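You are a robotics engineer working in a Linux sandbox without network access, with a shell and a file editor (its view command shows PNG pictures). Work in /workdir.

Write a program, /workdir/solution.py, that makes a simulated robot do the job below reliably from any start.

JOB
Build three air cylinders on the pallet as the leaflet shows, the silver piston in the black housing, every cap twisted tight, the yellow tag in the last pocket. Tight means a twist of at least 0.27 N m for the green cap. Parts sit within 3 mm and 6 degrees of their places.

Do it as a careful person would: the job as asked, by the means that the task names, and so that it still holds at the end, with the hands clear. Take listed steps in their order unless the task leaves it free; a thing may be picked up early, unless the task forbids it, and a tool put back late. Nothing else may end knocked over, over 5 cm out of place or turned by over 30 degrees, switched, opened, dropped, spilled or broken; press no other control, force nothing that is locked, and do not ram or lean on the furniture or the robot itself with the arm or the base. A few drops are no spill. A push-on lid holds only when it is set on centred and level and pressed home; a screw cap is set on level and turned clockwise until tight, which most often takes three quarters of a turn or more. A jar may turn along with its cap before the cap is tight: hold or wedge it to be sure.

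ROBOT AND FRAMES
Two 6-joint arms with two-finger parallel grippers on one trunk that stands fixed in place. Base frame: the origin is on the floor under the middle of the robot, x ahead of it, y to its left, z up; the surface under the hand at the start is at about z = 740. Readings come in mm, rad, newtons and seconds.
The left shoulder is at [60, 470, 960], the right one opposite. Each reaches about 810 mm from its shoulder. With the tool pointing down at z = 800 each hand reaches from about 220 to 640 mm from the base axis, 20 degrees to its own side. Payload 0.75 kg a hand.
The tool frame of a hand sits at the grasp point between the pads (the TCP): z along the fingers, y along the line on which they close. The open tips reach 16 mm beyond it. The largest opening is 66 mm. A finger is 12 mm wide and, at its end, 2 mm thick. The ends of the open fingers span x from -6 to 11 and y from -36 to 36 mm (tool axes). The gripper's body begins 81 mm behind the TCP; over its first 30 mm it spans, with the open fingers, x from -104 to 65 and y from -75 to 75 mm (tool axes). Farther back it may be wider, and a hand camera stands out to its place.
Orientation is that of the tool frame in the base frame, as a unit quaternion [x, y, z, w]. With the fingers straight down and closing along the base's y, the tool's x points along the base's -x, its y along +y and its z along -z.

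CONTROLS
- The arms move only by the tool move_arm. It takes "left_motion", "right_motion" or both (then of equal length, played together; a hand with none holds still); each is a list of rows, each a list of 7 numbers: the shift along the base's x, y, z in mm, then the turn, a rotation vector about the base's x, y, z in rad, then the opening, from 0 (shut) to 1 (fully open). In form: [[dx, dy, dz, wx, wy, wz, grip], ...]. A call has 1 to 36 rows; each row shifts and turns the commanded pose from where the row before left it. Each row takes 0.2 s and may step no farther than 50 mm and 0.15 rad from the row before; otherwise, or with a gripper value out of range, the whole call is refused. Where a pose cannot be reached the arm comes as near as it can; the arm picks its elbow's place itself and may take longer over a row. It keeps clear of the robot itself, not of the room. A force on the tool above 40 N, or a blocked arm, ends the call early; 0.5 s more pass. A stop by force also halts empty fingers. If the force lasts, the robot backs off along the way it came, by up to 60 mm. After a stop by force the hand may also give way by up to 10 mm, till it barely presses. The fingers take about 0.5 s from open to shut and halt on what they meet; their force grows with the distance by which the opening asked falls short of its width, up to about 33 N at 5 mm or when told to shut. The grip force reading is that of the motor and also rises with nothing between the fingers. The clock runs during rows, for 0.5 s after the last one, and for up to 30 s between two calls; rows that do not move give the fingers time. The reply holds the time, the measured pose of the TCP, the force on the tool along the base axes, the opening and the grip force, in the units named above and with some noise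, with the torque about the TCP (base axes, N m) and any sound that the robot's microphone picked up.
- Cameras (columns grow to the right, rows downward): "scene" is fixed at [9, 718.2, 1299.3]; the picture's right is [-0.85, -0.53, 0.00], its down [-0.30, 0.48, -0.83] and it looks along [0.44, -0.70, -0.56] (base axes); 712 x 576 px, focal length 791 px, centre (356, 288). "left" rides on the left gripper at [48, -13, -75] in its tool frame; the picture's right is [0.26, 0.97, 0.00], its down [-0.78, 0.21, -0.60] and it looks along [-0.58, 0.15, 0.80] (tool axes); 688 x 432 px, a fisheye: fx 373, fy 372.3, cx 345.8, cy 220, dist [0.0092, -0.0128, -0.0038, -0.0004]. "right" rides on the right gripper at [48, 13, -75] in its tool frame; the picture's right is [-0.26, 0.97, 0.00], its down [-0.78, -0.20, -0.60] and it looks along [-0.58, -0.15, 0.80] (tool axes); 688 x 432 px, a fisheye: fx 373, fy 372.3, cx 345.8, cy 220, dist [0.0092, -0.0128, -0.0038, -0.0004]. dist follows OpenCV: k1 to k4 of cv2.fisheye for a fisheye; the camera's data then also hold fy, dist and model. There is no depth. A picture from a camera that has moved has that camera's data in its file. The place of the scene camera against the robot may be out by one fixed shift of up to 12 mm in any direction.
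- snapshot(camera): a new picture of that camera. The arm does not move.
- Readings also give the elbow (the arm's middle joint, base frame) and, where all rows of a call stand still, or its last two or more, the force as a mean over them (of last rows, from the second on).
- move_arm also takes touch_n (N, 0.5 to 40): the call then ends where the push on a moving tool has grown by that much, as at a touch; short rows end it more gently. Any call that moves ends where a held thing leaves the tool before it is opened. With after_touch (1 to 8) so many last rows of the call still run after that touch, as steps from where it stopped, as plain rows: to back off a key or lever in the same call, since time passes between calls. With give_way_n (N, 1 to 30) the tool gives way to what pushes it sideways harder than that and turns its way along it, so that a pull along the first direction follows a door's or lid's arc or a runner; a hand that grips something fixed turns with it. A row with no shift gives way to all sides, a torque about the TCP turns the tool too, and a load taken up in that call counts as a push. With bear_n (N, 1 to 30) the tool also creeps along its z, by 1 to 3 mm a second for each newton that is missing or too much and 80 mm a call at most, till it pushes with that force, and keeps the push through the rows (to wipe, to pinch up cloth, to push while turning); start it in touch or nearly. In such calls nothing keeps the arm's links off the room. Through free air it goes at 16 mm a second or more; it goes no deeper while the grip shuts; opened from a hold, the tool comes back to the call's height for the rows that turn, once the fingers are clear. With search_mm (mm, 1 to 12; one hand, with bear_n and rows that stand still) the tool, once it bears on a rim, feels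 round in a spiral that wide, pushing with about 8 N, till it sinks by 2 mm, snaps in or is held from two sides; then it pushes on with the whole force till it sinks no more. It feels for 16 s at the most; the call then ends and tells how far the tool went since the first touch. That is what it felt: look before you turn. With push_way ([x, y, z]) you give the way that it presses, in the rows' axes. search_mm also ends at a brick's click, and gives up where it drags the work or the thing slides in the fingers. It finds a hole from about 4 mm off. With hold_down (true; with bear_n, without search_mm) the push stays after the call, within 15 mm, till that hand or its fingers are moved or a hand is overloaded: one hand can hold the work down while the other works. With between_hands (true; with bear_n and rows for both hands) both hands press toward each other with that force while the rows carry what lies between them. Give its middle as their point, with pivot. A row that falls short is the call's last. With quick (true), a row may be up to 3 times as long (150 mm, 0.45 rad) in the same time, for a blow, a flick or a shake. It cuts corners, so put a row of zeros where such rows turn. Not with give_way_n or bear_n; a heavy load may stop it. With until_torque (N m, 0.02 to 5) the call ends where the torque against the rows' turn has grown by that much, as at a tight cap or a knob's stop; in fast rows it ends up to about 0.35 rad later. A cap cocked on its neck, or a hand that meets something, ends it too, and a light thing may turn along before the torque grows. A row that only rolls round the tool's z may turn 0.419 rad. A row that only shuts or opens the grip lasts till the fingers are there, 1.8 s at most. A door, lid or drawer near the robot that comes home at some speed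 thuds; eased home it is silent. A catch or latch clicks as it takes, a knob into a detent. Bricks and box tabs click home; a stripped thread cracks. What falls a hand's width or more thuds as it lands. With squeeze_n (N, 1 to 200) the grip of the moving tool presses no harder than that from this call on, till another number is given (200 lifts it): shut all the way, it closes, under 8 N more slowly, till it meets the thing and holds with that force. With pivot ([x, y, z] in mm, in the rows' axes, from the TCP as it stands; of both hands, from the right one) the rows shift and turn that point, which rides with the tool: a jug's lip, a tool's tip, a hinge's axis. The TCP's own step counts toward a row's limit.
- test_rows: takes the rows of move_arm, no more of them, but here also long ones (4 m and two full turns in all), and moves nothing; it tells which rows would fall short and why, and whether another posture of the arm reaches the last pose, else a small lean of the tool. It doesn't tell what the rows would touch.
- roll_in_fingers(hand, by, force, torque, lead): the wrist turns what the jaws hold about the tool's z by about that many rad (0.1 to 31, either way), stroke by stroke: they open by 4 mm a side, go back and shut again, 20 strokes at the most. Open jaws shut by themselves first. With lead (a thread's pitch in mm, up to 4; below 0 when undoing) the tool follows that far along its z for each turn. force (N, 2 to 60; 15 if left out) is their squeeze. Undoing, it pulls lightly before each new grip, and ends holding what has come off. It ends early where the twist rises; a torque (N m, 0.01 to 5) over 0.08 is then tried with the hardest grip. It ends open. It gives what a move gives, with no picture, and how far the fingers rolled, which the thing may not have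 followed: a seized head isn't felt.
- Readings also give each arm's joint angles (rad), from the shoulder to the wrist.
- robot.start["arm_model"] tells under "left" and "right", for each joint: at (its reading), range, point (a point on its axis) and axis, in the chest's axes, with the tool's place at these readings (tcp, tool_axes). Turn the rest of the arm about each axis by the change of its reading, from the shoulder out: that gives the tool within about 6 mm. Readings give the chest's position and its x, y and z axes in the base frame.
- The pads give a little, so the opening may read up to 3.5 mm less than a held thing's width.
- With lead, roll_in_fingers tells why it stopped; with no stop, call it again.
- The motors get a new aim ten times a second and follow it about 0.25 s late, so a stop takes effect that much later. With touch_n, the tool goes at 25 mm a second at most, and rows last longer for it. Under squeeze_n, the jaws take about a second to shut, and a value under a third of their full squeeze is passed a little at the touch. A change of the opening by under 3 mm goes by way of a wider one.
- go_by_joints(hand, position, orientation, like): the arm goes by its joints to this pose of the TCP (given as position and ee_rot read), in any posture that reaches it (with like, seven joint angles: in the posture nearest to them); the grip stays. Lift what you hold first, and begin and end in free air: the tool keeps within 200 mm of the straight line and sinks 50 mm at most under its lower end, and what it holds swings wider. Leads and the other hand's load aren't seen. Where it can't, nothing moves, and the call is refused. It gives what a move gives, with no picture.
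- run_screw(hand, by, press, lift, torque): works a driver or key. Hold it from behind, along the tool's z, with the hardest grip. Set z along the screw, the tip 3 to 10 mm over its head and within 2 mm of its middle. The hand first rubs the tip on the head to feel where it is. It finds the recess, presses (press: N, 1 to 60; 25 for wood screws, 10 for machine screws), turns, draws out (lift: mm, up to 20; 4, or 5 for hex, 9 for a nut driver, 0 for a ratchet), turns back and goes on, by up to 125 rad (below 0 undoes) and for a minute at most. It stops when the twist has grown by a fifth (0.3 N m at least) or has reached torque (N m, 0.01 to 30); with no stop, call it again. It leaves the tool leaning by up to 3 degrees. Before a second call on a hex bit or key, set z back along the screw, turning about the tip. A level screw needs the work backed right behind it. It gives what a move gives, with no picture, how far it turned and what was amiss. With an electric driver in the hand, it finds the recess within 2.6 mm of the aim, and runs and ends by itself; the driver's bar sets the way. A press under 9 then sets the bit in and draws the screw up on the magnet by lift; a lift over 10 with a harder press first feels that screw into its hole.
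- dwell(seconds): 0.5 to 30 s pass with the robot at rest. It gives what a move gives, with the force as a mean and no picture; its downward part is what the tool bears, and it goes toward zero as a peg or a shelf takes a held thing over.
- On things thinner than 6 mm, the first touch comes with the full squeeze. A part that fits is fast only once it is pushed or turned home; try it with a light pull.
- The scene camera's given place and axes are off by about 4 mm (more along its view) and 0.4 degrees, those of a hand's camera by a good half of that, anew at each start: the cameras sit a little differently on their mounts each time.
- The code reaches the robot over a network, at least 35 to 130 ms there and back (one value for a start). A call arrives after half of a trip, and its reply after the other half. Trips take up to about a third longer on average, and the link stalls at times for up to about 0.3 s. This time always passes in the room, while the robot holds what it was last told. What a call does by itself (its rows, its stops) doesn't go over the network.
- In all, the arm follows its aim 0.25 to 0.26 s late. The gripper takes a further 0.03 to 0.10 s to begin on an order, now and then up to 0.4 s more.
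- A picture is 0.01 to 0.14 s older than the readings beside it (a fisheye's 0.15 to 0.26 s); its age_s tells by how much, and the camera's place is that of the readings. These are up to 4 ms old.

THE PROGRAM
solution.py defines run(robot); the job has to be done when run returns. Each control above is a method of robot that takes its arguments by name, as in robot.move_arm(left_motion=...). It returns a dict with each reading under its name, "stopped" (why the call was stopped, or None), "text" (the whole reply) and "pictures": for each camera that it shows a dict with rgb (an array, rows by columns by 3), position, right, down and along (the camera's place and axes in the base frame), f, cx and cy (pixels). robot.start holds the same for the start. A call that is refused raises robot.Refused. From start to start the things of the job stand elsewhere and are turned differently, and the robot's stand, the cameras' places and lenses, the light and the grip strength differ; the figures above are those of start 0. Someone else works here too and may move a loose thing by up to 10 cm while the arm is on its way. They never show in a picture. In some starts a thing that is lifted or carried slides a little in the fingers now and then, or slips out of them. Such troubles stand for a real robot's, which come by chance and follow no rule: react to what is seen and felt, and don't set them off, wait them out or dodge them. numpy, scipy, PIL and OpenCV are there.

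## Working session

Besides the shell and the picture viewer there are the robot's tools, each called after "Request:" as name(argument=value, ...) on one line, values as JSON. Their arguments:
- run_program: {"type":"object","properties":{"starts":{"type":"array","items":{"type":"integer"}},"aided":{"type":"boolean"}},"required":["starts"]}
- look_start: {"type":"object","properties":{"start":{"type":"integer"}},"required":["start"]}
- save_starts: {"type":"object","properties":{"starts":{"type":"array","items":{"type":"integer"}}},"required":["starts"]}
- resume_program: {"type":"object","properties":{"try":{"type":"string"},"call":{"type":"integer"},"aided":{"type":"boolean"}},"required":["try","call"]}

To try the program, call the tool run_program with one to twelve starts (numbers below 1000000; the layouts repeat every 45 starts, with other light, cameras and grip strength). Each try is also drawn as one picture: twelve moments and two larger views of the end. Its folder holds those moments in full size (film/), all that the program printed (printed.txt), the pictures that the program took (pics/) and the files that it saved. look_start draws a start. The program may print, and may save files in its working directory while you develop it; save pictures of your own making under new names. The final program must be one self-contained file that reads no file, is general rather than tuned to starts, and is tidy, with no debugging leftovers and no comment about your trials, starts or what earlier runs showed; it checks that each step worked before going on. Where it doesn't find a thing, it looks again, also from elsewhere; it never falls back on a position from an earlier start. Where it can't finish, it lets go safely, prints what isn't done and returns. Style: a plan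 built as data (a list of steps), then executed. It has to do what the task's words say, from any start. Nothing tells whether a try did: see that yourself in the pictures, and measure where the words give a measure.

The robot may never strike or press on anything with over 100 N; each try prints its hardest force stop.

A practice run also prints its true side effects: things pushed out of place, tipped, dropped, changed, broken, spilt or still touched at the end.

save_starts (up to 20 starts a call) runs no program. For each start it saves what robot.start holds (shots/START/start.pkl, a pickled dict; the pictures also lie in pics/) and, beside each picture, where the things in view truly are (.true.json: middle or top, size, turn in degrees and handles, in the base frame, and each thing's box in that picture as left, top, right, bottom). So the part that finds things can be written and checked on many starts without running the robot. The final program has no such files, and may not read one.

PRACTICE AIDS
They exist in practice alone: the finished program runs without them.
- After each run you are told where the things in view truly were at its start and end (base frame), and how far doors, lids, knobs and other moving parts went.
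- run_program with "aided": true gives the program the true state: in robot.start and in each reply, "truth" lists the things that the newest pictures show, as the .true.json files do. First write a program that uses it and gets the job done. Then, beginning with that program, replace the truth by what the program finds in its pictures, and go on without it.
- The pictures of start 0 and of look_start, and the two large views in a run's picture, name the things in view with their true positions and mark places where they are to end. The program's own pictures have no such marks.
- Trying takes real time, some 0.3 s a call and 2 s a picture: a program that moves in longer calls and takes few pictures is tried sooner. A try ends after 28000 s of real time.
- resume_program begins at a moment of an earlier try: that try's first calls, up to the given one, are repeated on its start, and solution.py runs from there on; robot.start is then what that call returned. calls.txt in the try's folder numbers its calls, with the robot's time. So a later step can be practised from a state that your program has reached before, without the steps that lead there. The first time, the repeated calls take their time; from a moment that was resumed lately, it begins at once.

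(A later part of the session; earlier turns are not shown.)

```bash
cd /workdir && ls && wc -l src/*.py exp.py dev.py && cat src/a_geometry.py src/b_view.py
```

```text
__pycache__
build.sh
dev.py
exp.py
exp10.py
exp14.py
exp16.py
lay.py
lib.py
mont.py
old
pics
replay.py
runs
shapefit.py
shots
show.py
solution.py
src
src_old1
start0
tickets
truth.py
v
  108 src/a_geometry.py
  212 src/b_view.py
  216 src/c_arm.py
   96 src/d_pallet.py
   31 src/e_parts.py
  137 exp.py
   50 dev.py
  850 total
"""Builds three air cylinders and sets the data tag on the pallet, in the leaflet's order.

Lengths are in mm and angles in rad. A pose is a 4 x 4 matrix in the base frame.
"""
import itertools
from dataclasses import dataclass, field

import cv2
import numpy as np
from scipy.spatial.transform import Rotation

# ---------------------------------------------------------------------------- geometry

DEG = np.pi / 180
UP = np.array([0.0, 0.0, 1.0])


def turn(vector):
    return Rotation.from_rotvec(np.array(vector, float)).as_matrix()


def turn_of(matrix):
    return Rotation.from_matrix(matrix).as_rotvec()


def rot_y(angle):
    c, s = np.cos(angle), np.sin(angle)
    return np.array([[c, 0, s], [0, 1, 0], [-s, 0, c]])


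def rot_z(angle):
    c, s = np.cos(angle), np.sin(angle)
    return np.array([[c, -s, 0], [s, c, 0], [0, 0, 1]])


def pose(position, axes=np.eye(3)):
    result = np.eye(4)
    result[:3, :3], result[:3, 3] = axes, position
    return result


def inverse(frame):
    return pose(-frame[:3, :3].T @ frame[:3, 3], frame[:3, :3].T)


def carry(frame, points):
    return np.asarray(points, float) @ frame[:3, :3].T + frame[:3, 3]


def nudged(frame, twist):
    """The frame shifted by twist[:3] and turned about its own origin by twist[3:]."""
    return pose(frame[:3, 3] + twist[:3], turn(twist[3:]) @ frame[:3, :3])


def shifted(frame, shift):
    return pose(frame[:3, 3] + shift, frame[:3, :3])


def spun(frame, centre, angle):
    """The frame turned about the vertical through centre."""
    return pose(centre + rot_z(angle) @ (frame[:3, 3] - centre), rot_z(angle) @ frame[:3, :3])


def twist_between(start, end):
    return np.r_[end[:3, 3] - start[:3, 3], turn_of(end[:3, :3] @ start[:3, :3].T)]


def stretch(start, end, step, swing=0.14):
    """Poses along the straight line from start to end, at most step mm and swing rad apart."""
    twist = twist_between(start, end)
    count = int(max(1, np.ceil(norm(twist[:3]) / step), np.ceil(norm(twist[3:]) / swing)))
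    return [nudged(start, twist * k / count) for k in range(1, count + 1)]


def norm(vectors):
    return np.linalg.norm(vectors, axis=-1)


def unit(vectors):
    return vectors / np.maximum(norm(vectors), 1e-9)[..., None]


def wrap(angle, period=2 * np.pi):
    return (angle + period / 2) % period - period / 2


def tilt_of(frame):
    return np.arccos(np.clip(frame[2, 2], -1, 1))


def yaw_of(frame):
    return np.arctan2(frame[1, 0], frame[0, 0])


def tool_axes(heading, lean):
    """Fingers down and closing level, their tips leaning forward along the heading."""
    return rot_z(heading) @ rot_y(-lean) @ np.diag([-1.0, 1.0, -1.0])


def heading_and_lean(tool):
    heading = np.arctan2(-tool[0, 1], tool[1, 1])
    return heading, np.arctan2(tool[:3, 2] @ rot_z(heading)[:, 0], -tool[2, 2])


class Setback(Exception):
    """A step did not work out and may be tried again."""


# ---------------------------------------------------------------------------- pictures

class View:
    """A picture with the pose of its camera, and the pixels that the fingers leave free."""

    def __init__(self, picture):
        self.rgb = np.asarray(picture["rgb"])
        axes = np.array([picture["right"], picture["down"], picture["along"]], float).T
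        self.camera = pose(picture["position"], Rotation.from_matrix(axes).as_matrix())
        self.focal = np.array([picture["f"], picture.get("fy", picture["f"])])
        self.centre = np.array([picture["cx"], picture["cy"]])
        self.dist = picture.get("dist")
        self.free = np.ones(self.rgb.shape[:2], bool)
        smooth = cv2.GaussianBlur(self.rgb.astype(np.float32), (0, 0), 0.7)
        self.colour = smooth / np.percentile(smooth.mean(2), 75)

    @property
    def eye(self):
        return self.camera[:3, 3]

    def bend(self, angle):
        return 1 + angle ** 2 * np.polyval(self.dist[::-1], angle ** 2)

    def project(self, points):
        local = (np.asarray(points, float) - self.eye) @ self.camera[:3, :3]
        if self.dist is None:
            return local[..., :2] / local[..., 2:] * self.focal + self.centre
        radius = norm(local[..., :2]) + 1e-9
        angle = np.minimum(np.arctan2(radius, local[..., 2]), 1.3)
        return local[..., :2] * (angle * self.bend(angle) / radius)[..., None] * self.focal + self.centre

    def rays(self, pixels):
        flat = (np.asarray(pixels, float) - self.centre) / self.focal
        depth = np.ones(flat.shape[:-1])
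        if self.dist is not None:
            angle = radius = norm(flat) + 1e-9
            for _ in range(6):
                angle = radius / self.bend(angle)
            depth = radius / np.tan(angle)
        return unit(np.concatenate([flat, depth[..., None]], -1)) @ self.camera[:3, :3].T

    def on_level(self, pixels, height):
        rays = self.rays(pixels)
        return self.eye + rays * ((height - self.eye[2]) / np.minimum(rays[..., 2], -1e-3))[..., None]

    def shows(self, pixels, border=4):
        rows, columns = self.free.shape
        u, v = np.clip(pixels[..., 0], 0, columns - 1), np.clip(pixels[..., 1], 0, rows - 1)
        inside = (u >= border) & (u < columns - border) & (v >= border) & (v < rows - border)
        return inside & self.free[v.astype(int), u.astype(int)]

    def hide(self, corners, margin=0):
        """Marks the pixels behind the convex body with these corners as hidden."""
        share = np.linspace(0, 1, 7)[:, None, None, None]
        points = (corners[:, None] * share + corners[None] * (1 - share)).reshape(-1, 3)
        hull = cv2.convexHull(np.round(self.project(points)).astype(np.int32))
        hidden = np.zeros(self.free.shape, np.uint8)
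        cv2.fillConvexPoly(hidden, hull, 1)
        cv2.polylines(hidden, [hull], True, 1, 2 * margin + 1)
        self.free = self.free & (hidden == 0)

    def pixels_per_mm(self, point):
        return self.focal[0] / norm(point - self.eye)


def sample(image, pixels):
    """The image's values at these pixels, interpolated."""
    flat = pixels.reshape(-1, 2).astype(np.float32)
    grid = np.pad(flat, ((0, -len(flat) % 1000), (0, 0))).reshape(-1, 1000, 2)
    values = cv2.remap(image, grid, None, cv2.INTER_LINEAR, borderMode=cv2.BORDER_REPLICATE)
    return values.reshape(-1, *image.shape[2:])[:len(flat)].reshape(pixels.shape[:-1] + image.shape[2:])


# An outline is an array of edge points. Each has its place, its direction along the edge, a direction
# across the edge and the change of colour that way, which is zero where it may be any.

ANY, LIGHT = np.zeros(3), unit(np.ones(3))
RED, GREEN = unit(np.array([1, -0.5, -0.5])), unit(np.array([-0.5, 1, -0.5]))
YELLOW, BRONZE = unit(np.array([0.5, 0.5, -1])), unit(np.array([1, 0, -1.0]))


def circle(radius, height, change, centre=(0, 0), count=48):
    """A level circle, with this change of colour from its inside to its outside."""
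    angle = np.linspace(0, 2 * np.pi, count, endpoint=False)
    outward = np.stack([np.cos(angle), np.sin(angle), 0 * angle], 1)
    return np.stack([radius * outward + [*centre, height], np.cross(UP, outward), outward,
                     np.tile(change, (count, 1))], 1)


def line(start, end, across, change, count):
    start, end = np.array(start, float), np.array(end, float)
    places = start + np.linspace(0.1, 0.9, count)[:, None] * (end - start)
    return np.stack([places, *(np.tile(row, (count, 1)) for row in (unit(end - start), across, change))], 1)


def drum(eye, radius, low, high, change, count=48):
    """The silhouette of an upright cylinder as it is seen from the eye."""
    pieces = []
    for height, way in ((low, -1), (high, 1)):
        rim = circle(radius, height, change, count=count)
        wall_shows = rim[:, 2] @ eye > radius
        rim[:, 2, 2] = way
        pieces.append(rim[wall_shows != (way * (eye[2] - height) > 0)])
    if norm(eye[:2]) > 1.5 * radius:
        for side in (1, -1):
            outward = rot_z(np.arctan2(eye[1], eye[0]) + side * np.arccos(radius / norm(eye[:2])))[:, 0]
            pieces.append(line(radius * outward + low * UP, radius * outward + high * UP, outward, change,
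                               int(1 + (high - low) * count / radius / 12)))
    return np.concatenate(pieces)


def crosses(eye, outline, radius, low, high):
    """Which of the outline's lines of sight run through this upright cylinder, before or behind their point."""
    rays = outline[:, 0] - eye
    ends = np.sort((np.array([low, high]) - eye[2]) / (rays[:, 2:] + 1e-9), 1)
    nearest = np.clip(-(rays[:, :2] @ eye[:2]) / (norm(rays[:, :2]) ** 2 + 1e-9), ends[:, 0], ends[:, 1])
    return norm(eye[:2] + nearest[:, None] * rays[:, :2]) < radius


def projected_outline(view, outline, frame):
    """Places, pixels, pixel normals and changes of colour of the outline's points that the view shows."""
    places = carry(frame, outline[:, 0])
    pixels = view.project(places)
    along = view.project(places + 0.1 * outline[:, 1] @ frame[:3, :3].T) - pixels
    across = view.project(places + 0.1 * outline[:, 2] @ frame[:3, :3].T) - pixels
    normals = unit(along[:, ::-1] * [1, -1])
    normals *= np.sign(np.sum(normals * across, 1))[:, None]
    shown = view.shows(pixels)
    return places[shown], pixels[shown], normals[shown], outline[shown, 3]


def edge_strength(slope, changes):
    return np.where(changes.any(-1), np.sum(slope * changes, -1), norm(slope))


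def nearest_edges(view, pixels, normals, changes, reach):
    """Offset along each normal, and contrast, of the best edge within reach pixels."""
    steps = np.arange(-np.ceil(reach) - 1, np.ceil(reach) + 1.1, 0.5)
    lanes = pixels[:, None] + normals[:, None] * steps[:, None]
    aside = normals[:, None, ::-1] * [1, -1]
    profile = sum(sample(view.colour, lanes + k * aside) for k in (-1, 0, 1)) / 3
    slope = edge_strength(profile[:, 2:] - profile[:, :-2], changes[:, None])
    before, at, after, steps = slope[:, :-2], slope[:, 1:-1], slope[:, 2:], steps[2:-2]
    peaks = np.where((at >= before) & (at >= after), at, 0) / (norm(profile[:, 2:-2]) + 0.2)
    peaks *= view.shows(lanes[:, 2:-2], 1)
    best = np.argmax(np.sqrt(np.maximum(peaks, 0)) * (1 - 0.4 * (steps / reach) ** 2), 1)
    before, at, after, contrast = (a[np.arange(len(best)), best] for a in (before, at, after, peaks))
    return steps[best] + 0.25 * (before - after) / np.minimum(before - 2 * at + after, -1e-6), contrast


@dataclass
class Fit:
    frame: np.ndarray
    covariance: np.ndarray
    matched: int = 0
    shown: int = 0

    @property
    def share(self):
        return self.matched / max(self.shown, 1)


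def spread(*deviations):
    return np.diag(np.square(deviations, dtype=float))


def fit_outline(views, outline_at, expected, covariance, reaches, start=None, faint=0.015, noise=0.8):
    """The pose near the expected one at which the outline lies on the edges of the views.

    outline_at gives the outline as it is seen from a point of the thing's own frame.
    """
    fit = Fit(expected if start is None else start, covariance)
    prior = np.linalg.inv(covariance)
    for reach in reaches:
        slopes, misses, shown = [np.zeros((0, 6))], [np.zeros(0)], 0
        for view in views:
            outline = outline_at(carry(inverse(fit.frame), view.eye))
            places, pixels, normals, changes = projected_outline(view, outline, fit.frame)
            if len(places):
                offset, strength = nearest_edges(view, pixels, normals, changes, reach)
                slope = np.stack([np.sum((view.project(places + 0.01 * axis) - pixels) * normals, 1)
                                  for axis in np.eye(3)], 1) / 0.01
                slopes.append(np.c_[slope, np.cross(places - fit.frame[:3, 3], slope)][strength > faint])
                misses.append(offset[strength > faint])
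                shown += len(places)
        slopes, misses = np.concatenate(slopes), np.concatenate(misses)
        step, so_far = np.zeros(6), twist_between(expected, fit.frame)
        for width in np.array([3, 2, 1.4, 1, 1]) * max(0.5, reach / 6):
            weights = 1 / (1 + ((misses - slopes @ step) / width) ** 2) ** 2 / (noise * max(1, reach / 3)) ** 2
            information = (slopes.T * weights) @ slopes + prior
            step = np.linalg.solve(information, (slopes.T * weights) @ misses - prior @ so_far)
        matched = int(np.sum(abs(misses - slopes @ step) < 0.8))
        fit = Fit(nudged(fit.frame, step), np.linalg.inv(information), matched, shown)
    return fit


def slide_outline(view, outline_at, expected, reach, enough=0.06):
    """The level shift of the pose, up to reach mm, at which the outline meets most edges."""
    places, _, normals, changes = projected_outline(view, outline_at(carry(inverse(expected), view.eye)), expected)
    if not len(places):
        return expected
    scale = view.pixels_per_mm(expected[:3, 3])
    step = max(1.2 / scale, reach / 16)
    ticks = np.arange(-reach, reach + step / 2, step)
    shifts = np.array([(x, y, 0) for x in ticks for y in ticks])
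    pixels = view.project(places + shifts[:, None])
    image = cv2.GaussianBlur(view.colour, (0, 0), 0.6 * step * scale)
    inside, outside = sample(image, pixels - 0.7 * normals), sample(image, pixels + 0.7 * normals)
    contrast = edge_strength(outside - inside, changes) / (norm(inside + outside) / 2 + 0.2)
    return shifted(expected, shifts[np.argmax(np.sum(np.tanh(contrast / enough) * view.shows(pixels), 1))])
```

```bash
cd /workdir && cat src/c_arm.py
```

```text
# ---------------------------------------------------------------------------- the arms

UPPER_ARM, FOREARM, HAND, ELBOW_OFFSET = 305.85, 300.0, 199.8, 0.196
JOINT_LOW = np.array([-3.0, -1.75, 0.42, -2.9, 0.2, -2.95])
JOINT_HIGH = np.array([3.0, 1.21, 3.0, 2.9, 2.15, 2.95])
SHOULDER, WRIST = 1, [3, 4]
# How far each joint trails its command and sags under it, in all postures and for each mm of reach.
PLAY, PLAY_PER_MM = np.array([1.0, 1.7, 6.3, 3.7, 4.5, 2.0]) / 1000, np.array([0, 2.5e-5, 0, 0, 0, 0])
SAG, SAG_PER_MM = np.array([0, 0, 0.010, 0, 0, 0]), np.array([0, 4e-5, 0, 0, 0, 0])
# A dying shake that frees the wrist's joints and leaves them near their command.
SHAKE = np.outer([-30, 20, -14, 9, -5, 0], [0, 0, 0, 0.65, 1, 0]) / 1000
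MAX_OPENING = 66.0
TIP = np.array([3.0, 0.0, 16.0])

# One finger, from its pad outward: the corners of its body and the lines of its silhouette.
FINGER_BODY = np.array([[8.6, 0, 16.6], [8.6, 2.3, 16.6], [-1.4, -0.3, 16.6], [-1.4, 2.3, 16.6],
                        [17, 0, -25], [16, 18, -20], [-16, 0, -25], [-16, 18, -20]])
FINGER_ROOT = np.array([[15, 0, -24], [16, 18, -22], [-16, 0, -22], [-16, 18, -22], [22, 3, -38], [23, 30, -36],
                        [-24, 0, -58], [-24, 30, -58], [25, 0, -58], [25, 30, -58]])
FINGER_LINES = [([5.22, -0.24, 16.55], [-1.18, -0.26, 16.55], [0, -1, 1], LIGHT, 8),
                ([-1.18, -0.26, 16.55], [-15.9, 3.78, -24.45], [-0.3, -1, 0], LIGHT, 20),
                ([8.44, 2.22, 16.55], [15.83, 17.14, -19.45], [1, 0.5, 1], LIGHT, 20)]


def on_both_fingers(points, opening):
    return [(np.asarray(points) + [0, opening / 2, 0]) * [1, side, 1] for side in (1, -1)]


def finger_outline(opening):
    outline = np.concatenate([line(*edge) for edge in FINGER_LINES])
    outline[:, 0, 1] += opening / 2
    mirrored = outline.copy()
    mirrored[:, :3, 1] *= -1
    return np.concatenate([outline, mirrored])


class Arm:
    """One arm: its kinematics, its readings and moves that allow for the friction in its joints."""

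    def __init__(self, robot, name):
        self.robot, self.name = robot, name
        self.side = 1 if name == "left" else -1
        self.shoulder = np.add(robot.start["chest position"], robot.start["arm_model"][name]["point"][1])
        self.errors = np.zeros(12)
        self.take_reading(robot.start)
        self.mount = inverse(self.read) @ View(robot.start["pictures"][name]).camera
        self.command = self.aim(self.backward(self.read))
        self.grip = min(1.0, self.opening / MAX_OPENING)

    def take_reading(self, reply):
        self.read = pose(reply[self.name + "_position"], Rotation.from_quat(reply[self.name + "_ee_rot"]).as_matrix())
        self.joints = np.delete(reply[self.name + "_joint angles"], 2)
        self.opening = reply[self.name + "_grip_width"]
        self.force = np.array(reply[self.name + "_force"])
        self.moment = np.array(reply[self.name + "_moment"])

    def forward(self, joints):
        base = rot_z(-self.side * joints[0])
        forearm = base @ rot_y(joints[1] + joints[2])
        wrist = self.shoulder + UPPER_ARM * base @ rot_y(joints[1] + ELBOW_OFFSET)[:, 2] + FOREARM * forearm[:, 2]
        axes = forearm @ rot_z(-self.side * joints[3]) @ rot_y(joints[4]) @ rot_z(-self.side * joints[5])
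        return pose(wrist + HAND * axes[:, 2], axes)

    def backward(self, tool):
        """The joints, elbow up, that bring the tool nearest to this pose."""
        wrist = tool[:3, 3] - HAND * tool[:3, 2] - self.shoulder
        bend = np.arccos(np.clip((wrist @ wrist - UPPER_ARM ** 2 - FOREARM ** 2) / (2 * UPPER_ARM * FOREARM), -1, 1))
        swing = np.arctan2(wrist[1], wrist[0])
        raised = np.arctan2(norm(wrist[:2]), wrist[2]) - np.arctan2(FOREARM * np.sin(bend),
                                                                    UPPER_ARM + FOREARM * np.cos(bend))
        rest = (rot_z(swing) @ rot_y(raised + bend)).T @ tool[:3, :3]
        return np.array([-self.side * swing, raised - ELBOW_OFFSET, bend + ELBOW_OFFSET,
                         -self.side * np.arctan2(rest[1, 2], rest[0, 2]), np.arccos(np.clip(rest[2, 2], -1, 1)),
                         -self.side * np.arctan2(rest[2, 1], -rest[2, 0])])

    def correction(self, joints, errors=None):
        """What turns a read pose into the true one, given the errors of the joints and of the shoulder's seat."""
        errors = self.errors if errors is None else errors
        seat = nudged(pose(self.shoulder), errors[6:]) @ pose(-self.shoulder)
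        return seat @ self.forward(joints + errors[:6]) @ inverse(self.forward(joints))

    @property
    def tool(self):
        return self.correction(self.joints) @ self.read

    def as_read(self, tool):
        read = tool
        for _ in range(3):
            read = inverse(self.correction(self.backward(read))) @ tool
        return read

    def reaches(self, tool):
        joints = self.backward(inverse(self.correction(self.backward(tool))) @ tool)
        return bool(np.all(joints > JOINT_LOW) and np.all(joints < JOINT_HIGH))

    def bearing(self, point):
        return np.arctan2(point[1] - self.shoulder[1], point[0] - self.shoulder[0])

    def aim(self, joints, way=0.0):
        """The command that brings the arm to these joints, each coming this way (-1 to 1)."""
        reach = norm((self.forward(joints)[:3, 3] - self.shoulder)[:2])
        return self.forward(joints + (PLAY + PLAY_PER_MM * reach) * way - SAG - SAG_PER_MM * reach)

    def send(self, commands, rest=0, **options):
        """Moves the commanded pose through these poses. Returns why it stopped, if it did."""
        rows = []
        for command in commands:
            for passed in stretch(self.command, command, 48.0):
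                rows.append([*map(float, twist_between(self.command, passed)), self.grip])
                self.command = passed
        rows += [[0.0] * 6 + [self.grip]] * rest
        for first in range(0, len(rows), 36):
            reply = self.robot.move_arm(**{self.name + "_motion": rows[first:first + 36]}, **options)
            self.take_reading(reply)
            if reply["stopped"]:
                self.command = self.aim(self.backward(self.read))
                return reply["stopped"]
        return None

    def course(self, path):
        """Commands that lead the joints along the path, first taking up their play wherever they turn round."""
        commands, joints, way = [], self.backward(self.read), None
        for wanted in path:
            before, way = way, np.clip((wanted - joints) / (0.004 if way is None else 0.002), -1, 1)
            if before is None or abs(way - before)[SHOULDER] > 1:
                commands.append(self.aim(joints, way))
            commands.append(self.aim(wanted, way))
            joints = wanted
        return commands

    def drive(self, commands, joints, rest=0, trust=0.6):
        """Sends commands that should end at these joints, and learns from where they really end."""
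        stopped = self.send(commands, rest)
        if stopped:
            raise Setback(f"the {self.name} arm was stopped: {stopped}")
        self.command = nudged(self.command, trust * twist_between(self.forward(joints), self.read))

    def joints_along(self, tools, step):
        corners = [self.read] + [self.as_read(tool) for tool in tools]
        return [self.backward(passed) for start, end in zip(corners, corners[1:])
                for passed in stretch(start, end, step)]

    def move(self, *tools, step=40.0, rest=0, trust=0.6):
        """Goes along straight lines by these true poses, and eases into the last."""
        path = self.joints_along(tools, step)
        before = path[-2] if len(path) > 1 else self.backward(self.read)
        if abs(path[-1] - before).max() > 0.03:
            path.insert(-1, 0.3 * before + 0.7 * path[-1])
        self.drive(self.course(path), path[-1], rest, trust)

    def place_of(self, joints, point):
        return carry(self.correction(joints) @ self.forward(joints), point)

    def solve(self, point, target, free):
        """The joints that bring this point of the tool to the target when only the free ones move."""
        joints = self.backward(self.read)
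        for _ in range(3):
            place = self.place_of(joints, point)
            slopes = np.stack([self.place_of(joints + 1e-4 * axis, point) - place for axis in np.eye(6)[free]], 1)
            joints[free] += 1e-4 * np.linalg.lstsq(slopes, target - place, rcond=None)[0]
        return joints

    def hover(self, tool, height):
        """The pose from which the shoulder alone brings the tool down by about this height."""
        joints = self.backward(tool)
        joints[SHOULDER] -= height / norm((tool[:3, 3] - self.shoulder)[:2])
        return self.forward(joints)

    def line_up(self, point, target, tolerance, tries=7):
        """Sets the wrist so that the shoulder alone will bring this point of the tool down on the target."""
        for _ in range(tries):
            joints = self.backward(self.read)
            change = (self.solve(point, target, [SHOULDER, *WRIST]) - joints) * (SHAKE[0] != 0)
            astray = abs(change) * HAND > tolerance
            if not astray.any():
                return True
            joints += change * astray
            self.drive([self.aim(joints + shake * astray) for shake in SHAKE], joints, trust=0.5)
        return False

    def sink(self, point, height, step=4.0):
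        """The joints along which the shoulder alone brings this point of the tool to that height."""
        start, end = self.backward(self.read), self.backward(self.read)
        place = self.place_of(start, point)
        for _ in range(3):
            end[SHOULDER] += (self.place_of(end, point)[2] - height) / norm((place - self.shoulder)[:2])
        return list(np.linspace(start, end, int(np.ceil(abs(place[2] - height) / step)) + 1)[1:])

    def set_opening(self, opening, **options):
        self.grip = float(np.clip(opening / MAX_OPENING, 0, 1))
        return self.send([], rest=1, **options)

    def look(self):
        """A picture by the hand's camera, placed by the calibrated arm, with the fingers hidden."""
        view = View(self.robot.snapshot(camera=self.name)["pictures"][self.name])
        view.camera = self.tool @ self.mount
        return view

    def hide_fingers(self, view, margin=4):
        for body in on_both_fingers(FINGER_BODY, self.opening) + on_both_fingers(FINGER_ROOT, self.opening):
            view.hide(carry(self.tool, body), margin)

    def find_fingers(self, views):
        """Works out how the camera truly sits on the hand from the open fingers in its pictures."""
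        view = views[-1]
        kept = view.camera, view.colour, view.free
        view.camera, view.free = self.mount, np.ones_like(view.free)
        view.colour = np.max([other.colour for other in views], axis=0)
        fit = fit_outline([view], lambda eye: finger_outline(self.opening), np.eye(4),
                          spread(3, 3, 3, 0.003, 0.003, 0.003), (30, 20, 12, 7, 4, 3), faint=0.12)
        view.camera, view.colour, view.free = kept
        if fit.share > 0.6:
            self.mount = inverse(fit.frame) @ self.mount
        return fit.share > 0.6
```

```bash
cd /workdir && cat src/d_pallet.py src/e_parts.py exp.py dev.py build.sh
```

```text
# ---------------------------------------------------------------------------- the pallet

TABLE, PALLET_TOP, POCKET_DEPTH = 740.0, 775.0, 4.0
POCKET_RADIUS, POCKET_X, POCKET_Y = 20.68, 59.42, 35.03
LABEL_Y, LABEL_HALF = -47.95, (25.1, 6.6)

# The leaflet's pockets, as seen from the pallet's label.
POCKETS = {"back left": (-POCKET_X, POCKET_Y), "back right": (POCKET_X, POCKET_Y),
           "front right": (POCKET_X, -POCKET_Y), "front left": (-POCKET_X, -POCKET_Y)}


def pallet_outline(pockets):
    x, y = LABEL_HALF
    edges = [circle(POCKET_RADIUS, 0, LIGHT, POCKETS[name], 40) for name in pockets]
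    for side in (1, -1):
        edges.append(line([-x, LABEL_Y + side * y, 0.7], [x, LABEL_Y + side * y, 0.7], [0, -side, 0], LIGHT, 14))
        edges.append(line([side * x, LABEL_Y - y, 0.7], [side * x, LABEL_Y + y, 0.7], [-side, 0, 0], LIGHT, 5))
    return np.concatenate(edges)


class Calibration:
    """A Kalman filter that learns both arms' errors and the pallet's pose from views of the pallet.

    An arm has lasting errors in its joints and seat, and passing ones that change with its posture.
    """

    LASTING = np.r_[np.array([1.0, 0.6, 0.6, 2.5, 1.0, 4.0]) * DEG, 2.0, 2.0, 3.0, [0.3 * DEG] * 3]
    PASSING = np.array([0.05, 0.06, 0.09, 0.15, 0.15, 0.15]) * DEG
    ONE_VIEW = spread(0.15, 0.15, 0.15, 0.001, 0.001, 0.001)

    def __init__(self, arms):
        self.arms = arms
        self.slots = {arm.name: 3 + 18 * k + np.arange(18) for k, arm in enumerate(arms)}
        self.joints = {arm.name: arm.joints for arm in arms}
        self.state = np.zeros(39)
        self.covariance = spread(1, 1, 1, *self.LASTING, *self.PASSING, *self.LASTING, *self.PASSING)

    @property
    def pallet(self):
        return pose([*self.state[:2], PALLET_TOP], rot_z(self.state[2]))

    def set_pallet(self, frame, shift, swing):
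        self.state[:3] = frame[0, 3], frame[1, 3], yaw_of(frame)
        self.covariance[:3], self.covariance[:, :3] = 0, 0
        self.loosen_pallet(shift, swing)

    def loosen_pallet(self, shift, swing):
        self.covariance[:3, :3] += spread(shift, shift, swing)

    def errors(self, arm, state):
        own = state[self.slots[arm.name]]
        return np.r_[own[:6] + own[12:], own[6:12]]

    def follow(self, arm):
        """Lets the passing errors fade by how far the joints have gone since the last view."""
        slots = self.slots[arm.name][12:]
        kept = np.ones(39)
        kept[slots] = np.exp(-abs(arm.joints - self.joints[arm.name]) / 0.6)
        self.joints[arm.name] = arm.joints
        self.state *= kept
        self.covariance *= np.outer(kept, kept)
        self.covariance[slots, slots] += self.PASSING ** 2 * (1 - kept[slots] ** 2)
        arm.errors = self.errors(arm, self.state)

    def seen_pallet(self, arm, state):
        """Where the pallet would show in the present view if this state were the true one."""
        truly = arm.correction(arm.joints, self.errors(arm, state))
        return arm.correction(arm.joints) @ inverse(truly) @ pose([*state[:2], PALLET_TOP], rot_z(state[2]))

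    def learn(self, arm, view, outline, start=None, least=30):
        """Fits the pallet in the view and takes the result in. Returns the fit, or None if it is poor."""
        expected = self.pallet
        slopes = np.stack([twist_between(expected, self.seen_pallet(arm, self.state + 1e-5 * axis)) / 1e-5
                           for axis in np.eye(39)], 1)
        lever = np.eye(6)
        lever[:3, 3:] = np.cross(np.eye(3), expected[:3, 3] - arm.tool[:3, 3]).T
        doubt = slopes @ self.covariance @ slopes.T + lever @ self.ONE_VIEW @ lever.T
        blur = np.sqrt(np.trace(doubt[:3, :3])) * view.pixels_per_mm(expected[:3, 3])
        reaches = [reach for reach in (14, 9, 6) if reach < 4 * blur] + [4, 3, 2.5]
        fit = fit_outline([view], lambda eye: outline, expected, doubt, reaches, start=start)
        if fit.matched < least or fit.share < 0.5:
            return None
        weight = np.linalg.inv(doubt)
        gain = self.covariance @ slopes.T @ weight
        state = self.state
        for _ in range(3):
            state = self.state + gain @ (twist_between(self.seen_pallet(arm, state), fit.frame)
                                         + slopes @ (state - self.state))
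        self.state = state
        self.covariance -= gain @ (doubt - fit.covariance) @ gain.T
        for each in self.arms:
            each.errors = self.errors(each, self.state)
        view.camera = arm.tool @ arm.mount
        return fit


# ---------------------------------------------------------------------------- the parts
# A part's frame has its origin in the middle of its foot and its z along its axis.

RADIUS, HOUSING_HEIGHT, TUBE_HEIGHT, CAP_HEIGHT, CAP_PLATE = 19.9, 25.0, 23.0, 8.0, 3.6
THIRD = 120 * DEG


def thrice(outline):
    """The outline and its copies at each third of a turn."""
    copies = [outline.copy() for _ in range(3)]
    for k, copy in enumerate(copies):
        copy[:, :3] = copy[:, :3] @ rot_z(k * THIRD).T
    return np.concatenate(copies)


def housing_outline(eye, bore, shine, contrast):
    """The silhouette, the rim's inner edge and the tube's top; the ledges are left out by the fit."""
    return np.concatenate([drum(eye, RADIUS, 0, HOUSING_HEIGHT, contrast, 60), circle(16.9, HOUSING_HEIGHT, shine),
                           circle(bore + 1.85, TUBE_HEIGHT, -shine, count=36),
                           circle(bore, TUBE_HEIGHT, shine, count=36)])


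def cap_outline(eye):
    return np.concatenate([drum(eye, RADIUS - 0.1, CAP_HEIGHT - CAP_PLATE, CAP_HEIGHT, -GREEN, 72)])


def piston_outline(eye, radius, change):
    head, rod = drum(eye, radius, 0, 3, change, 40), drum(eye, 3.6, 3, 21, change, 16)
    return np.concatenate([head[~crosses(eye, head, 4.1, 3, 21)], rod[~crosses(eye, rod, radius + 0.5, 0, 3)]])


import sys; sys.path.insert(0,'/workdir')
import dev; from dev import log
REPLAY=None
red=lambda eye: housing_outline(eye,10.5,np.array([1.,0,0]),-RED)
def run(robot):
    robot=dev.Rec(robot); L,R=Arm(robot,'left'),Arm(robot,'right'); cal=Calibration([L,R])
    T={}
    for t in robot.start['truth']: T.setdefault(t['name'],[]).append(t)
    pal=T['assembly pallet'][0]; cal.set_pallet(pose(pal['centre'],rot_z(pal['yaw']*DEG)),1,0.01)
    free=list(POCKETS)
    def at(arm,p,lean,dh=0):
        return pose(np.array(p,float)-tool_axes(arm.bearing(p)+dh*DEG,lean*DEG)@TIP,tool_axes(arm.bearing(p)+dh*DEG,lean*DEG))
    def look(arm,learn=True):
        cal.follow(arm); v=arm.look(); arm.hide_fingers(v)
        if learn:
            f=cal.learn(arm,v,pallet_outline(free)); log(robot.n,'look',arm.name,f and (f.matched,f.shown),cal.state[:3],arm.errors[:6]/DEG,arm.errors[6:9])
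        return v
    def state(arm,what=''): log(robot.n,what,arm.name,'tip',carry(arm.tool,TIP),'hl',np.array(heading_and_lean(arm.tool))/DEG,'w',arm.opening,robot.last[arm.name+'_finger_force'],'F',arm.force,'M',arm.moment,robot.last['stopped'])
    def go(arm,*t,**k):
        arm.move(*t,**k); e=twist_between(t[-1],arm.tool); log(robot.n,'go',e[:3],e[3:]/DEG)
    def truth(*names):
        for t in robot.truth:
            if any(n in t['name'] for n in names) and (abs(t['centre'][2]-790)<25 or 'pallet' in t['name']): log('   truth',t['name'],t['centre'],t.get('yaw'),t.get('tilt'),t['foot_top_z'])
    for a in(L,R): go(a,at(a,[280,330*a.side,980],0),rest=1)
    c=cal.pallet[:3,3]
    for a in(R,L):
        vs=[a.look()]; go(a,at(a,c+[-40,30*a.side,130],10),rest=1); vs.append(a.look()); log(a.find_fingers(vs),a.mount[:3,3])
        look(a)
        for d,l,dh in(([-60,10*a.side,80],15,35*a.side),([-20,50*a.side,70],5,-30*a.side)):
            go(a,at(a,c+d,l,dh),rest=1); look(a)
        if a is R: go(a,at(a,[380,-260,900],10))
    def up(arm): return shifted(arm.tool,[0,0,max(0,880-arm.tool[2,3])])
    def lower(arm,point,z,**k):
        path=arm.sink(point,z); arm.drive(arm.course(path),path[-1],**k)
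    def pick(arm,p,lean,opening,dh=0,fit=None,**k):
        t=at(arm,p,lean,dh); arm.grip=opening/66
        go(arm,up(arm),shifted(t,[0,0,100]),shifted(t,[0,0,35]),rest=1); v=look(arm)
        if fit: p=fit(v); t=at(arm,p,lean,dh)
        go(arm,arm.hover(t,12)); n=robot.n; ok=arm.line_up(TIP,np.array(p,float),0.7); log('line up',ok,robot.n-n)
        lower(arm,TIP,p[2]); log('pick error',carry(arm.tool,TIP)-p); look(arm,False)
        arm.set_opening(0,**k); state(arm,'shut'); g=arm.tool
        go(arm,shifted(arm.tool,[0,0,15]),shifted(t,[0,0,70]),step=15,rest=1); state(arm,'lifted'); look(arm,False)
        return g
    def insert(arm,held,goal,depth,lean,dh=0,refit=None,press=3):
        # goal: pose of the part's foot at first contact
        def tool(): 
            ax=tool_axes(arm.bearing(goal[:3,3])+dh*DEG,lean*DEG); z=ax@held[:3,2]; ax=turn(np.cross(z,UP))@ax
            return pose(goal[:3,3]-ax@held[:3,3],ax)
        go(arm,shifted(tool(),[0,0,60]),shifted(tool(),[0,0,25]),rest=1); v=look(arm,False)
        if refit: held,goal=refit(v,held,goal)
        go(arm,arm.hover(tool(),6),step=8); n=robot.n; ok=arm.line_up(held[:3,3],goal[:3,3],0.4); log('line up',ok,robot.n-n)
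        look(arm,False)
        path=arm.sink(held[:3,3],goal[2,3]-1.5); 
        last=arm.forward(path[-1]); path+=[arm.backward(x) for x in stretch(last,shifted(last,[0,0,1.5-depth-press]),3)]
        arm.send(arm.course(path)); state(arm,'down'); log('foot',carry(arm.tool,held[:3,3])-goal[:3,3]); look(arm,False); look(L if arm is R else R,False)
        return held,goal
    def release(arm,opening):
        arm.set_opening(opening); state(arm,'open'); go(arm,shifted(arm.tool,[0,0,35]),step=10,rest=1); v=look(arm,False); look(L if arm is R else R,False); return v
    def show(what,f): log(what,f.frame[:3,3],'tilt %.1f'%(tilt_of(f.frame)/DEG),f.matched,f.shown)
    pk=lambda: carry(cal.pallet,[*POCKETS['back left'],0]); log('pocket',pk())
    K=dev.ticket('cap17'); log('TICKET',K)
    H=pose([*T['red housing'][0]['centre'][:2],740])
    def moved(v):
        t=[t for t in robot.truth if t['name']=='red housing']
        if t: H[:2,3]=t[0]['centre'][:2]
        return [*H[:2,3],753]
    g=pick(L,[*H[:2,3],753],10,60,fit=moved)
    def refit(outline,target=None,L=L):
        def f(v,held,goal):
            a=fit_outline([v],outline,L.tool@held,spread(1.5,1.5,0.7,.02,.02,.001),(8,5,3,2.5)); show('held',a); log(' moved',a.frame[:3,3]-(L.tool@held)[:3,3])
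            if target is None:
                v.hide(carry(a.frame,np.r_[circle(21,0,ANY,count=8)[:,0],circle(21,25,ANY,count=8)[:,0]]),3); h=inverse(L.tool)@a.frame
                log(cal.learn(L,v,pallet_outline(free))); return h,pose(pk())
            return inverse(L.tool)@a.frame,goal
        return f
    insert(L,inverse(g)@H,pose(pk()),4,10,refit=refit(red)); truth('red'); v=release(L,55); truth('red','pallet'); free.remove('back left')
    def housing(v):
        f=fit_outline([v],red,pose(pk()-[0,0,4]),spread(1,1,.3,.002,.002,.001),(6,4,3,2.5)); show('housing',f); return f.frame
    H=housing(v); hy=[t for t in robot.truth if t['name']=='red housing'][0]['yaw']
    C=pose([*T['green cap'][0]['centre'][:2],761]); cy=T['green cap'][0]['yaw']
    def capfit(v):
        f=fit_outline([v],cap_outline,C,spread(1,1,.3,.002,.002,.001),(6,4,3,2.5)); show('cap',f); C[:]=f.frame; return C[:3,3]+[0,0,6.6]
    g=pick(L,C[:3,3]+[0,0,6.6],0,56,dh=-16,fit=capfit)
    dh=wrap(hy+60-cy+(heading_and_lean(g)[0]-L.bearing(pk()))/DEG-30,120)+30; log('yaws',hy,cy,'dh',dh)
    def both(v,held,goal):
        held,goal=refit(cap_outline,1)(v,held,goal); v.hide(carry(L.tool@held,np.r_[circle(21,4,ANY,count=12)[:,0],circle(21,8,ANY,count=12)[:,0]]),3)
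        return held,shifted(housing(v),[0,0,25])
    held,goal=insert(L,inverse(g)@C,shifted(H,[0,0,25]),4.4,0,dh=dh,refit=both,press=2); truth('green','red')
    KJ=np.array([60,245,280,20,75,10.])
    def bearing_on(arm,read,point,force,moment=np.zeros(3),way=0.):
        q=arm.backward(read); f=lambda q: arm.forward(q)@pose(point)
        J=np.stack([twist_between(f(q),f(q+1e-5*e))/1e-5 for e in np.eye(6)],1); J[:3]/=1000
        return arm.aim(q+J.T@np.r_[force,moment]/KJ,way)
    def theta():
        d={t['name']:t for t in robot.truth if abs(t['centre'][2]-790)<12 or 'pallet' in t['name']}
        try: log('      THETA',wrap(d['red housing']['yaw']+60-d['green cap']['yaw']-30,120)+30,'housing',d['red housing']['centre'],d['red housing']['yaw'],d['red housing']['tilt'],'pallet',d['assembly pallet']['centre'],d['assembly pallet']['yaw'])
        except KeyError: log('      not seen',list(d))
    release(L,52); theta(); arm=L; c=goal[:3,3]+[0,0,4]
    def set_on(dh,off=0,opening=31.5):
        nonlocal c
        point=np.array([3.6+off,0,16.55]); ax=tool_axes(arm.bearing(c)+dh*DEG,0); arm.grip=opening/66
        go(arm,shifted(arm.tool,[0,0,max(0,810+16-arm.tool[2,3])]),pose(c+[0,0,25]-ax@point,ax),rest=1); v=look(arm,False)
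        f=fit_outline([v],cap_outline,pose(c-[0,0,8]),spread(3,3,.3,.002,.002,.001),(14,9,6,4,3,2.5)); show('cap',f); c=f.frame[:3,3]+[0,0,8]
        go(arm,arm.hover(pose(c-ax@point,ax),6),step=8); log('line up',arm.line_up(point,c,0.7)); lower(arm,point,c[2]); log('error',carry(arm.tool,point)-c)
        return point
    def stroke(point,N,angle,side=(0,0),moment=(0,0),torque=None):
        start=arm.read; cc=carry(start,point); B=rot_z(heading_and_lean(start)[0]); W=lambda a: (rot_z(a)@B@[*side,-N],rot_z(a)@B@[*moment,0])
        log('STROKE',N,angle,side,moment,torque)
        st=arm.send([bearing_on(arm,start,point,W(0)[0]*k,W(0)[1]*k) for k in(0.4,0.8,1)],rest=1); state(arm,'pressed')
        if not st:
            st=arm.send([bearing_on(arm,spun(start,cc,a),point,*W(a)) for a in -np.arange(4,angle+1,4)*DEG],**({'until_torque':torque} if torque else {})); state(arm,'twist'); log('   shift',carry(arm.read,point)-cc,'dq',1000*(arm.backward(arm.command)-arm.backward(arm.read)))
            if st: log(st)
            if st and 'measured one' not in st: arm.command=bearing_on(arm,arm.read,point,*W(0))
        look(arm,False); theta()
        end=arm.read; arm.send([arm.aim(arm.backward(end))])
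        return st
    p=set_on(110)
    stroke(p,16,56); stroke(p,30,28); V=K%6
    if V==0:
        for t in(0.16,0.19,0.22,0.25,0.28): stroke(p,32,20,torque=t)
    if V==1:
        for s in(5,9,13): stroke(p,30,24,side=(0,s))
        stroke(p,30,24,side=(0,13),torque=0.27)
    if V==2:
        for s in(5,9,13): stroke(p,30,24,side=(-s,0))
        stroke(p,30,24,side=(-13,0),torque=0.27)
    if V==3:
        for off,op in((6,30),(10,24),(13,18)): p=set_on(20,off,op); stroke(p,30,28)
        stroke(p,30,24,torque=0.27)
    if V==4:
        p=set_on(60,9,25)
        for s in(-7,7,11): stroke(p,30,24,side=(0,s))
        stroke(p,30,24,side=(0,11),torque=0.27)
    if V==5:
        for m in(.15,.3,.45): stroke(p,30,24,moment=(m,0))
        stroke(p,30,24,moment=(.45,0),torque=0.27)
    go(arm,shifted(arm.tool,[0,0,25]),step=10,rest=1); look(arm,False); theta()
"""development harness: records calls, can fast-forward through a recorded try"""
import pickle, glob, os, sys, time, numpy as np, cv2
np.set_printoptions(precision=2,suppress=True,linewidth=200)
_log=None
def log(*a):
    global _log
    if _log is None: _log=open('log.txt','w')
    print(*a,file=_log,flush=True)
def pack(r):
    r=dict(r); r.pop('text',None) if not r.get('stopped') else None
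    if r.get('pictures'): r['pictures']={k:{**p,'rgb':cv2.imencode('.png',np.asarray(p['rgb']))[1]} for k,p in r['pictures'].items()}
    return r
def unpack(r):
    r=dict(r); r.setdefault('text','')
    if r.get('pictures'): r['pictures']={k:{**p,'rgb':cv2.imdecode(p['rgb'],1)} for k,p in r['pictures'].items()}
    return r
def records(run):
    out=[]; f=open(f'/workdir/runs/{run}/rec.pkl','rb')
    while True:
        try: out.append(pickle.load(f))
        except Exception: return out
class End(BaseException): pass
class Rec:
    class Refused(Exception): pass
    def __init__(s,robot,replay=None,save=True):
        s.robot=robot; s.n=0; s.f=open('rec.pkl','wb') if save else None; s.old=[]
        if robot is not None: s.Refused=robot.Refused
        if replay: s.old=records(replay[0])[:replay[1]+1]; s.start=unpack(s.old[0][2])
        else: s.start=robot.start
        s.last=s.start; s.truth=s.start.get('truth'); s.put('start',{},s.start)
    def put(s,n,k,r):
        if s.f: pickle.dump((n,k,pack(r)),s.f); s.f.flush()
    def __getattr__(s,name):
        def call(**k):
            s.n+=1
            if s.n<len(s.old):
                if s.old[s.n][0]!=name: log('REPLAY MISMATCH',s.n,name,s.old[s.n][0]); raise End()
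                r=unpack(s.old[s.n][2]); k=s.old[s.n][1]
            elif s.robot is None: raise End()
            else: r=getattr(s.robot,name)(**k)
            s.put(name,k,r); s.truth=r.get('truth',s.truth)
            if 'time' in r: s.last=r
            return r
        return call
def ticket(tag):
    """a different small number for each try that runs with this tag"""
    os.makedirs('/workdir/tickets',exist_ok=True)
    for i in range(1000):
        try: os.close(os.open(f'/workdir/tickets/{tag}_{i}',os.O_CREAT|os.O_EXCL)); return i
        except FileExistsError: pass
#!/bin/bash
# usage: build.sh extra.py  -> solution.py = src + extra
cd /workdir; cat src/*.py $1 > solution.py; cat src/*.py > lib.py
```

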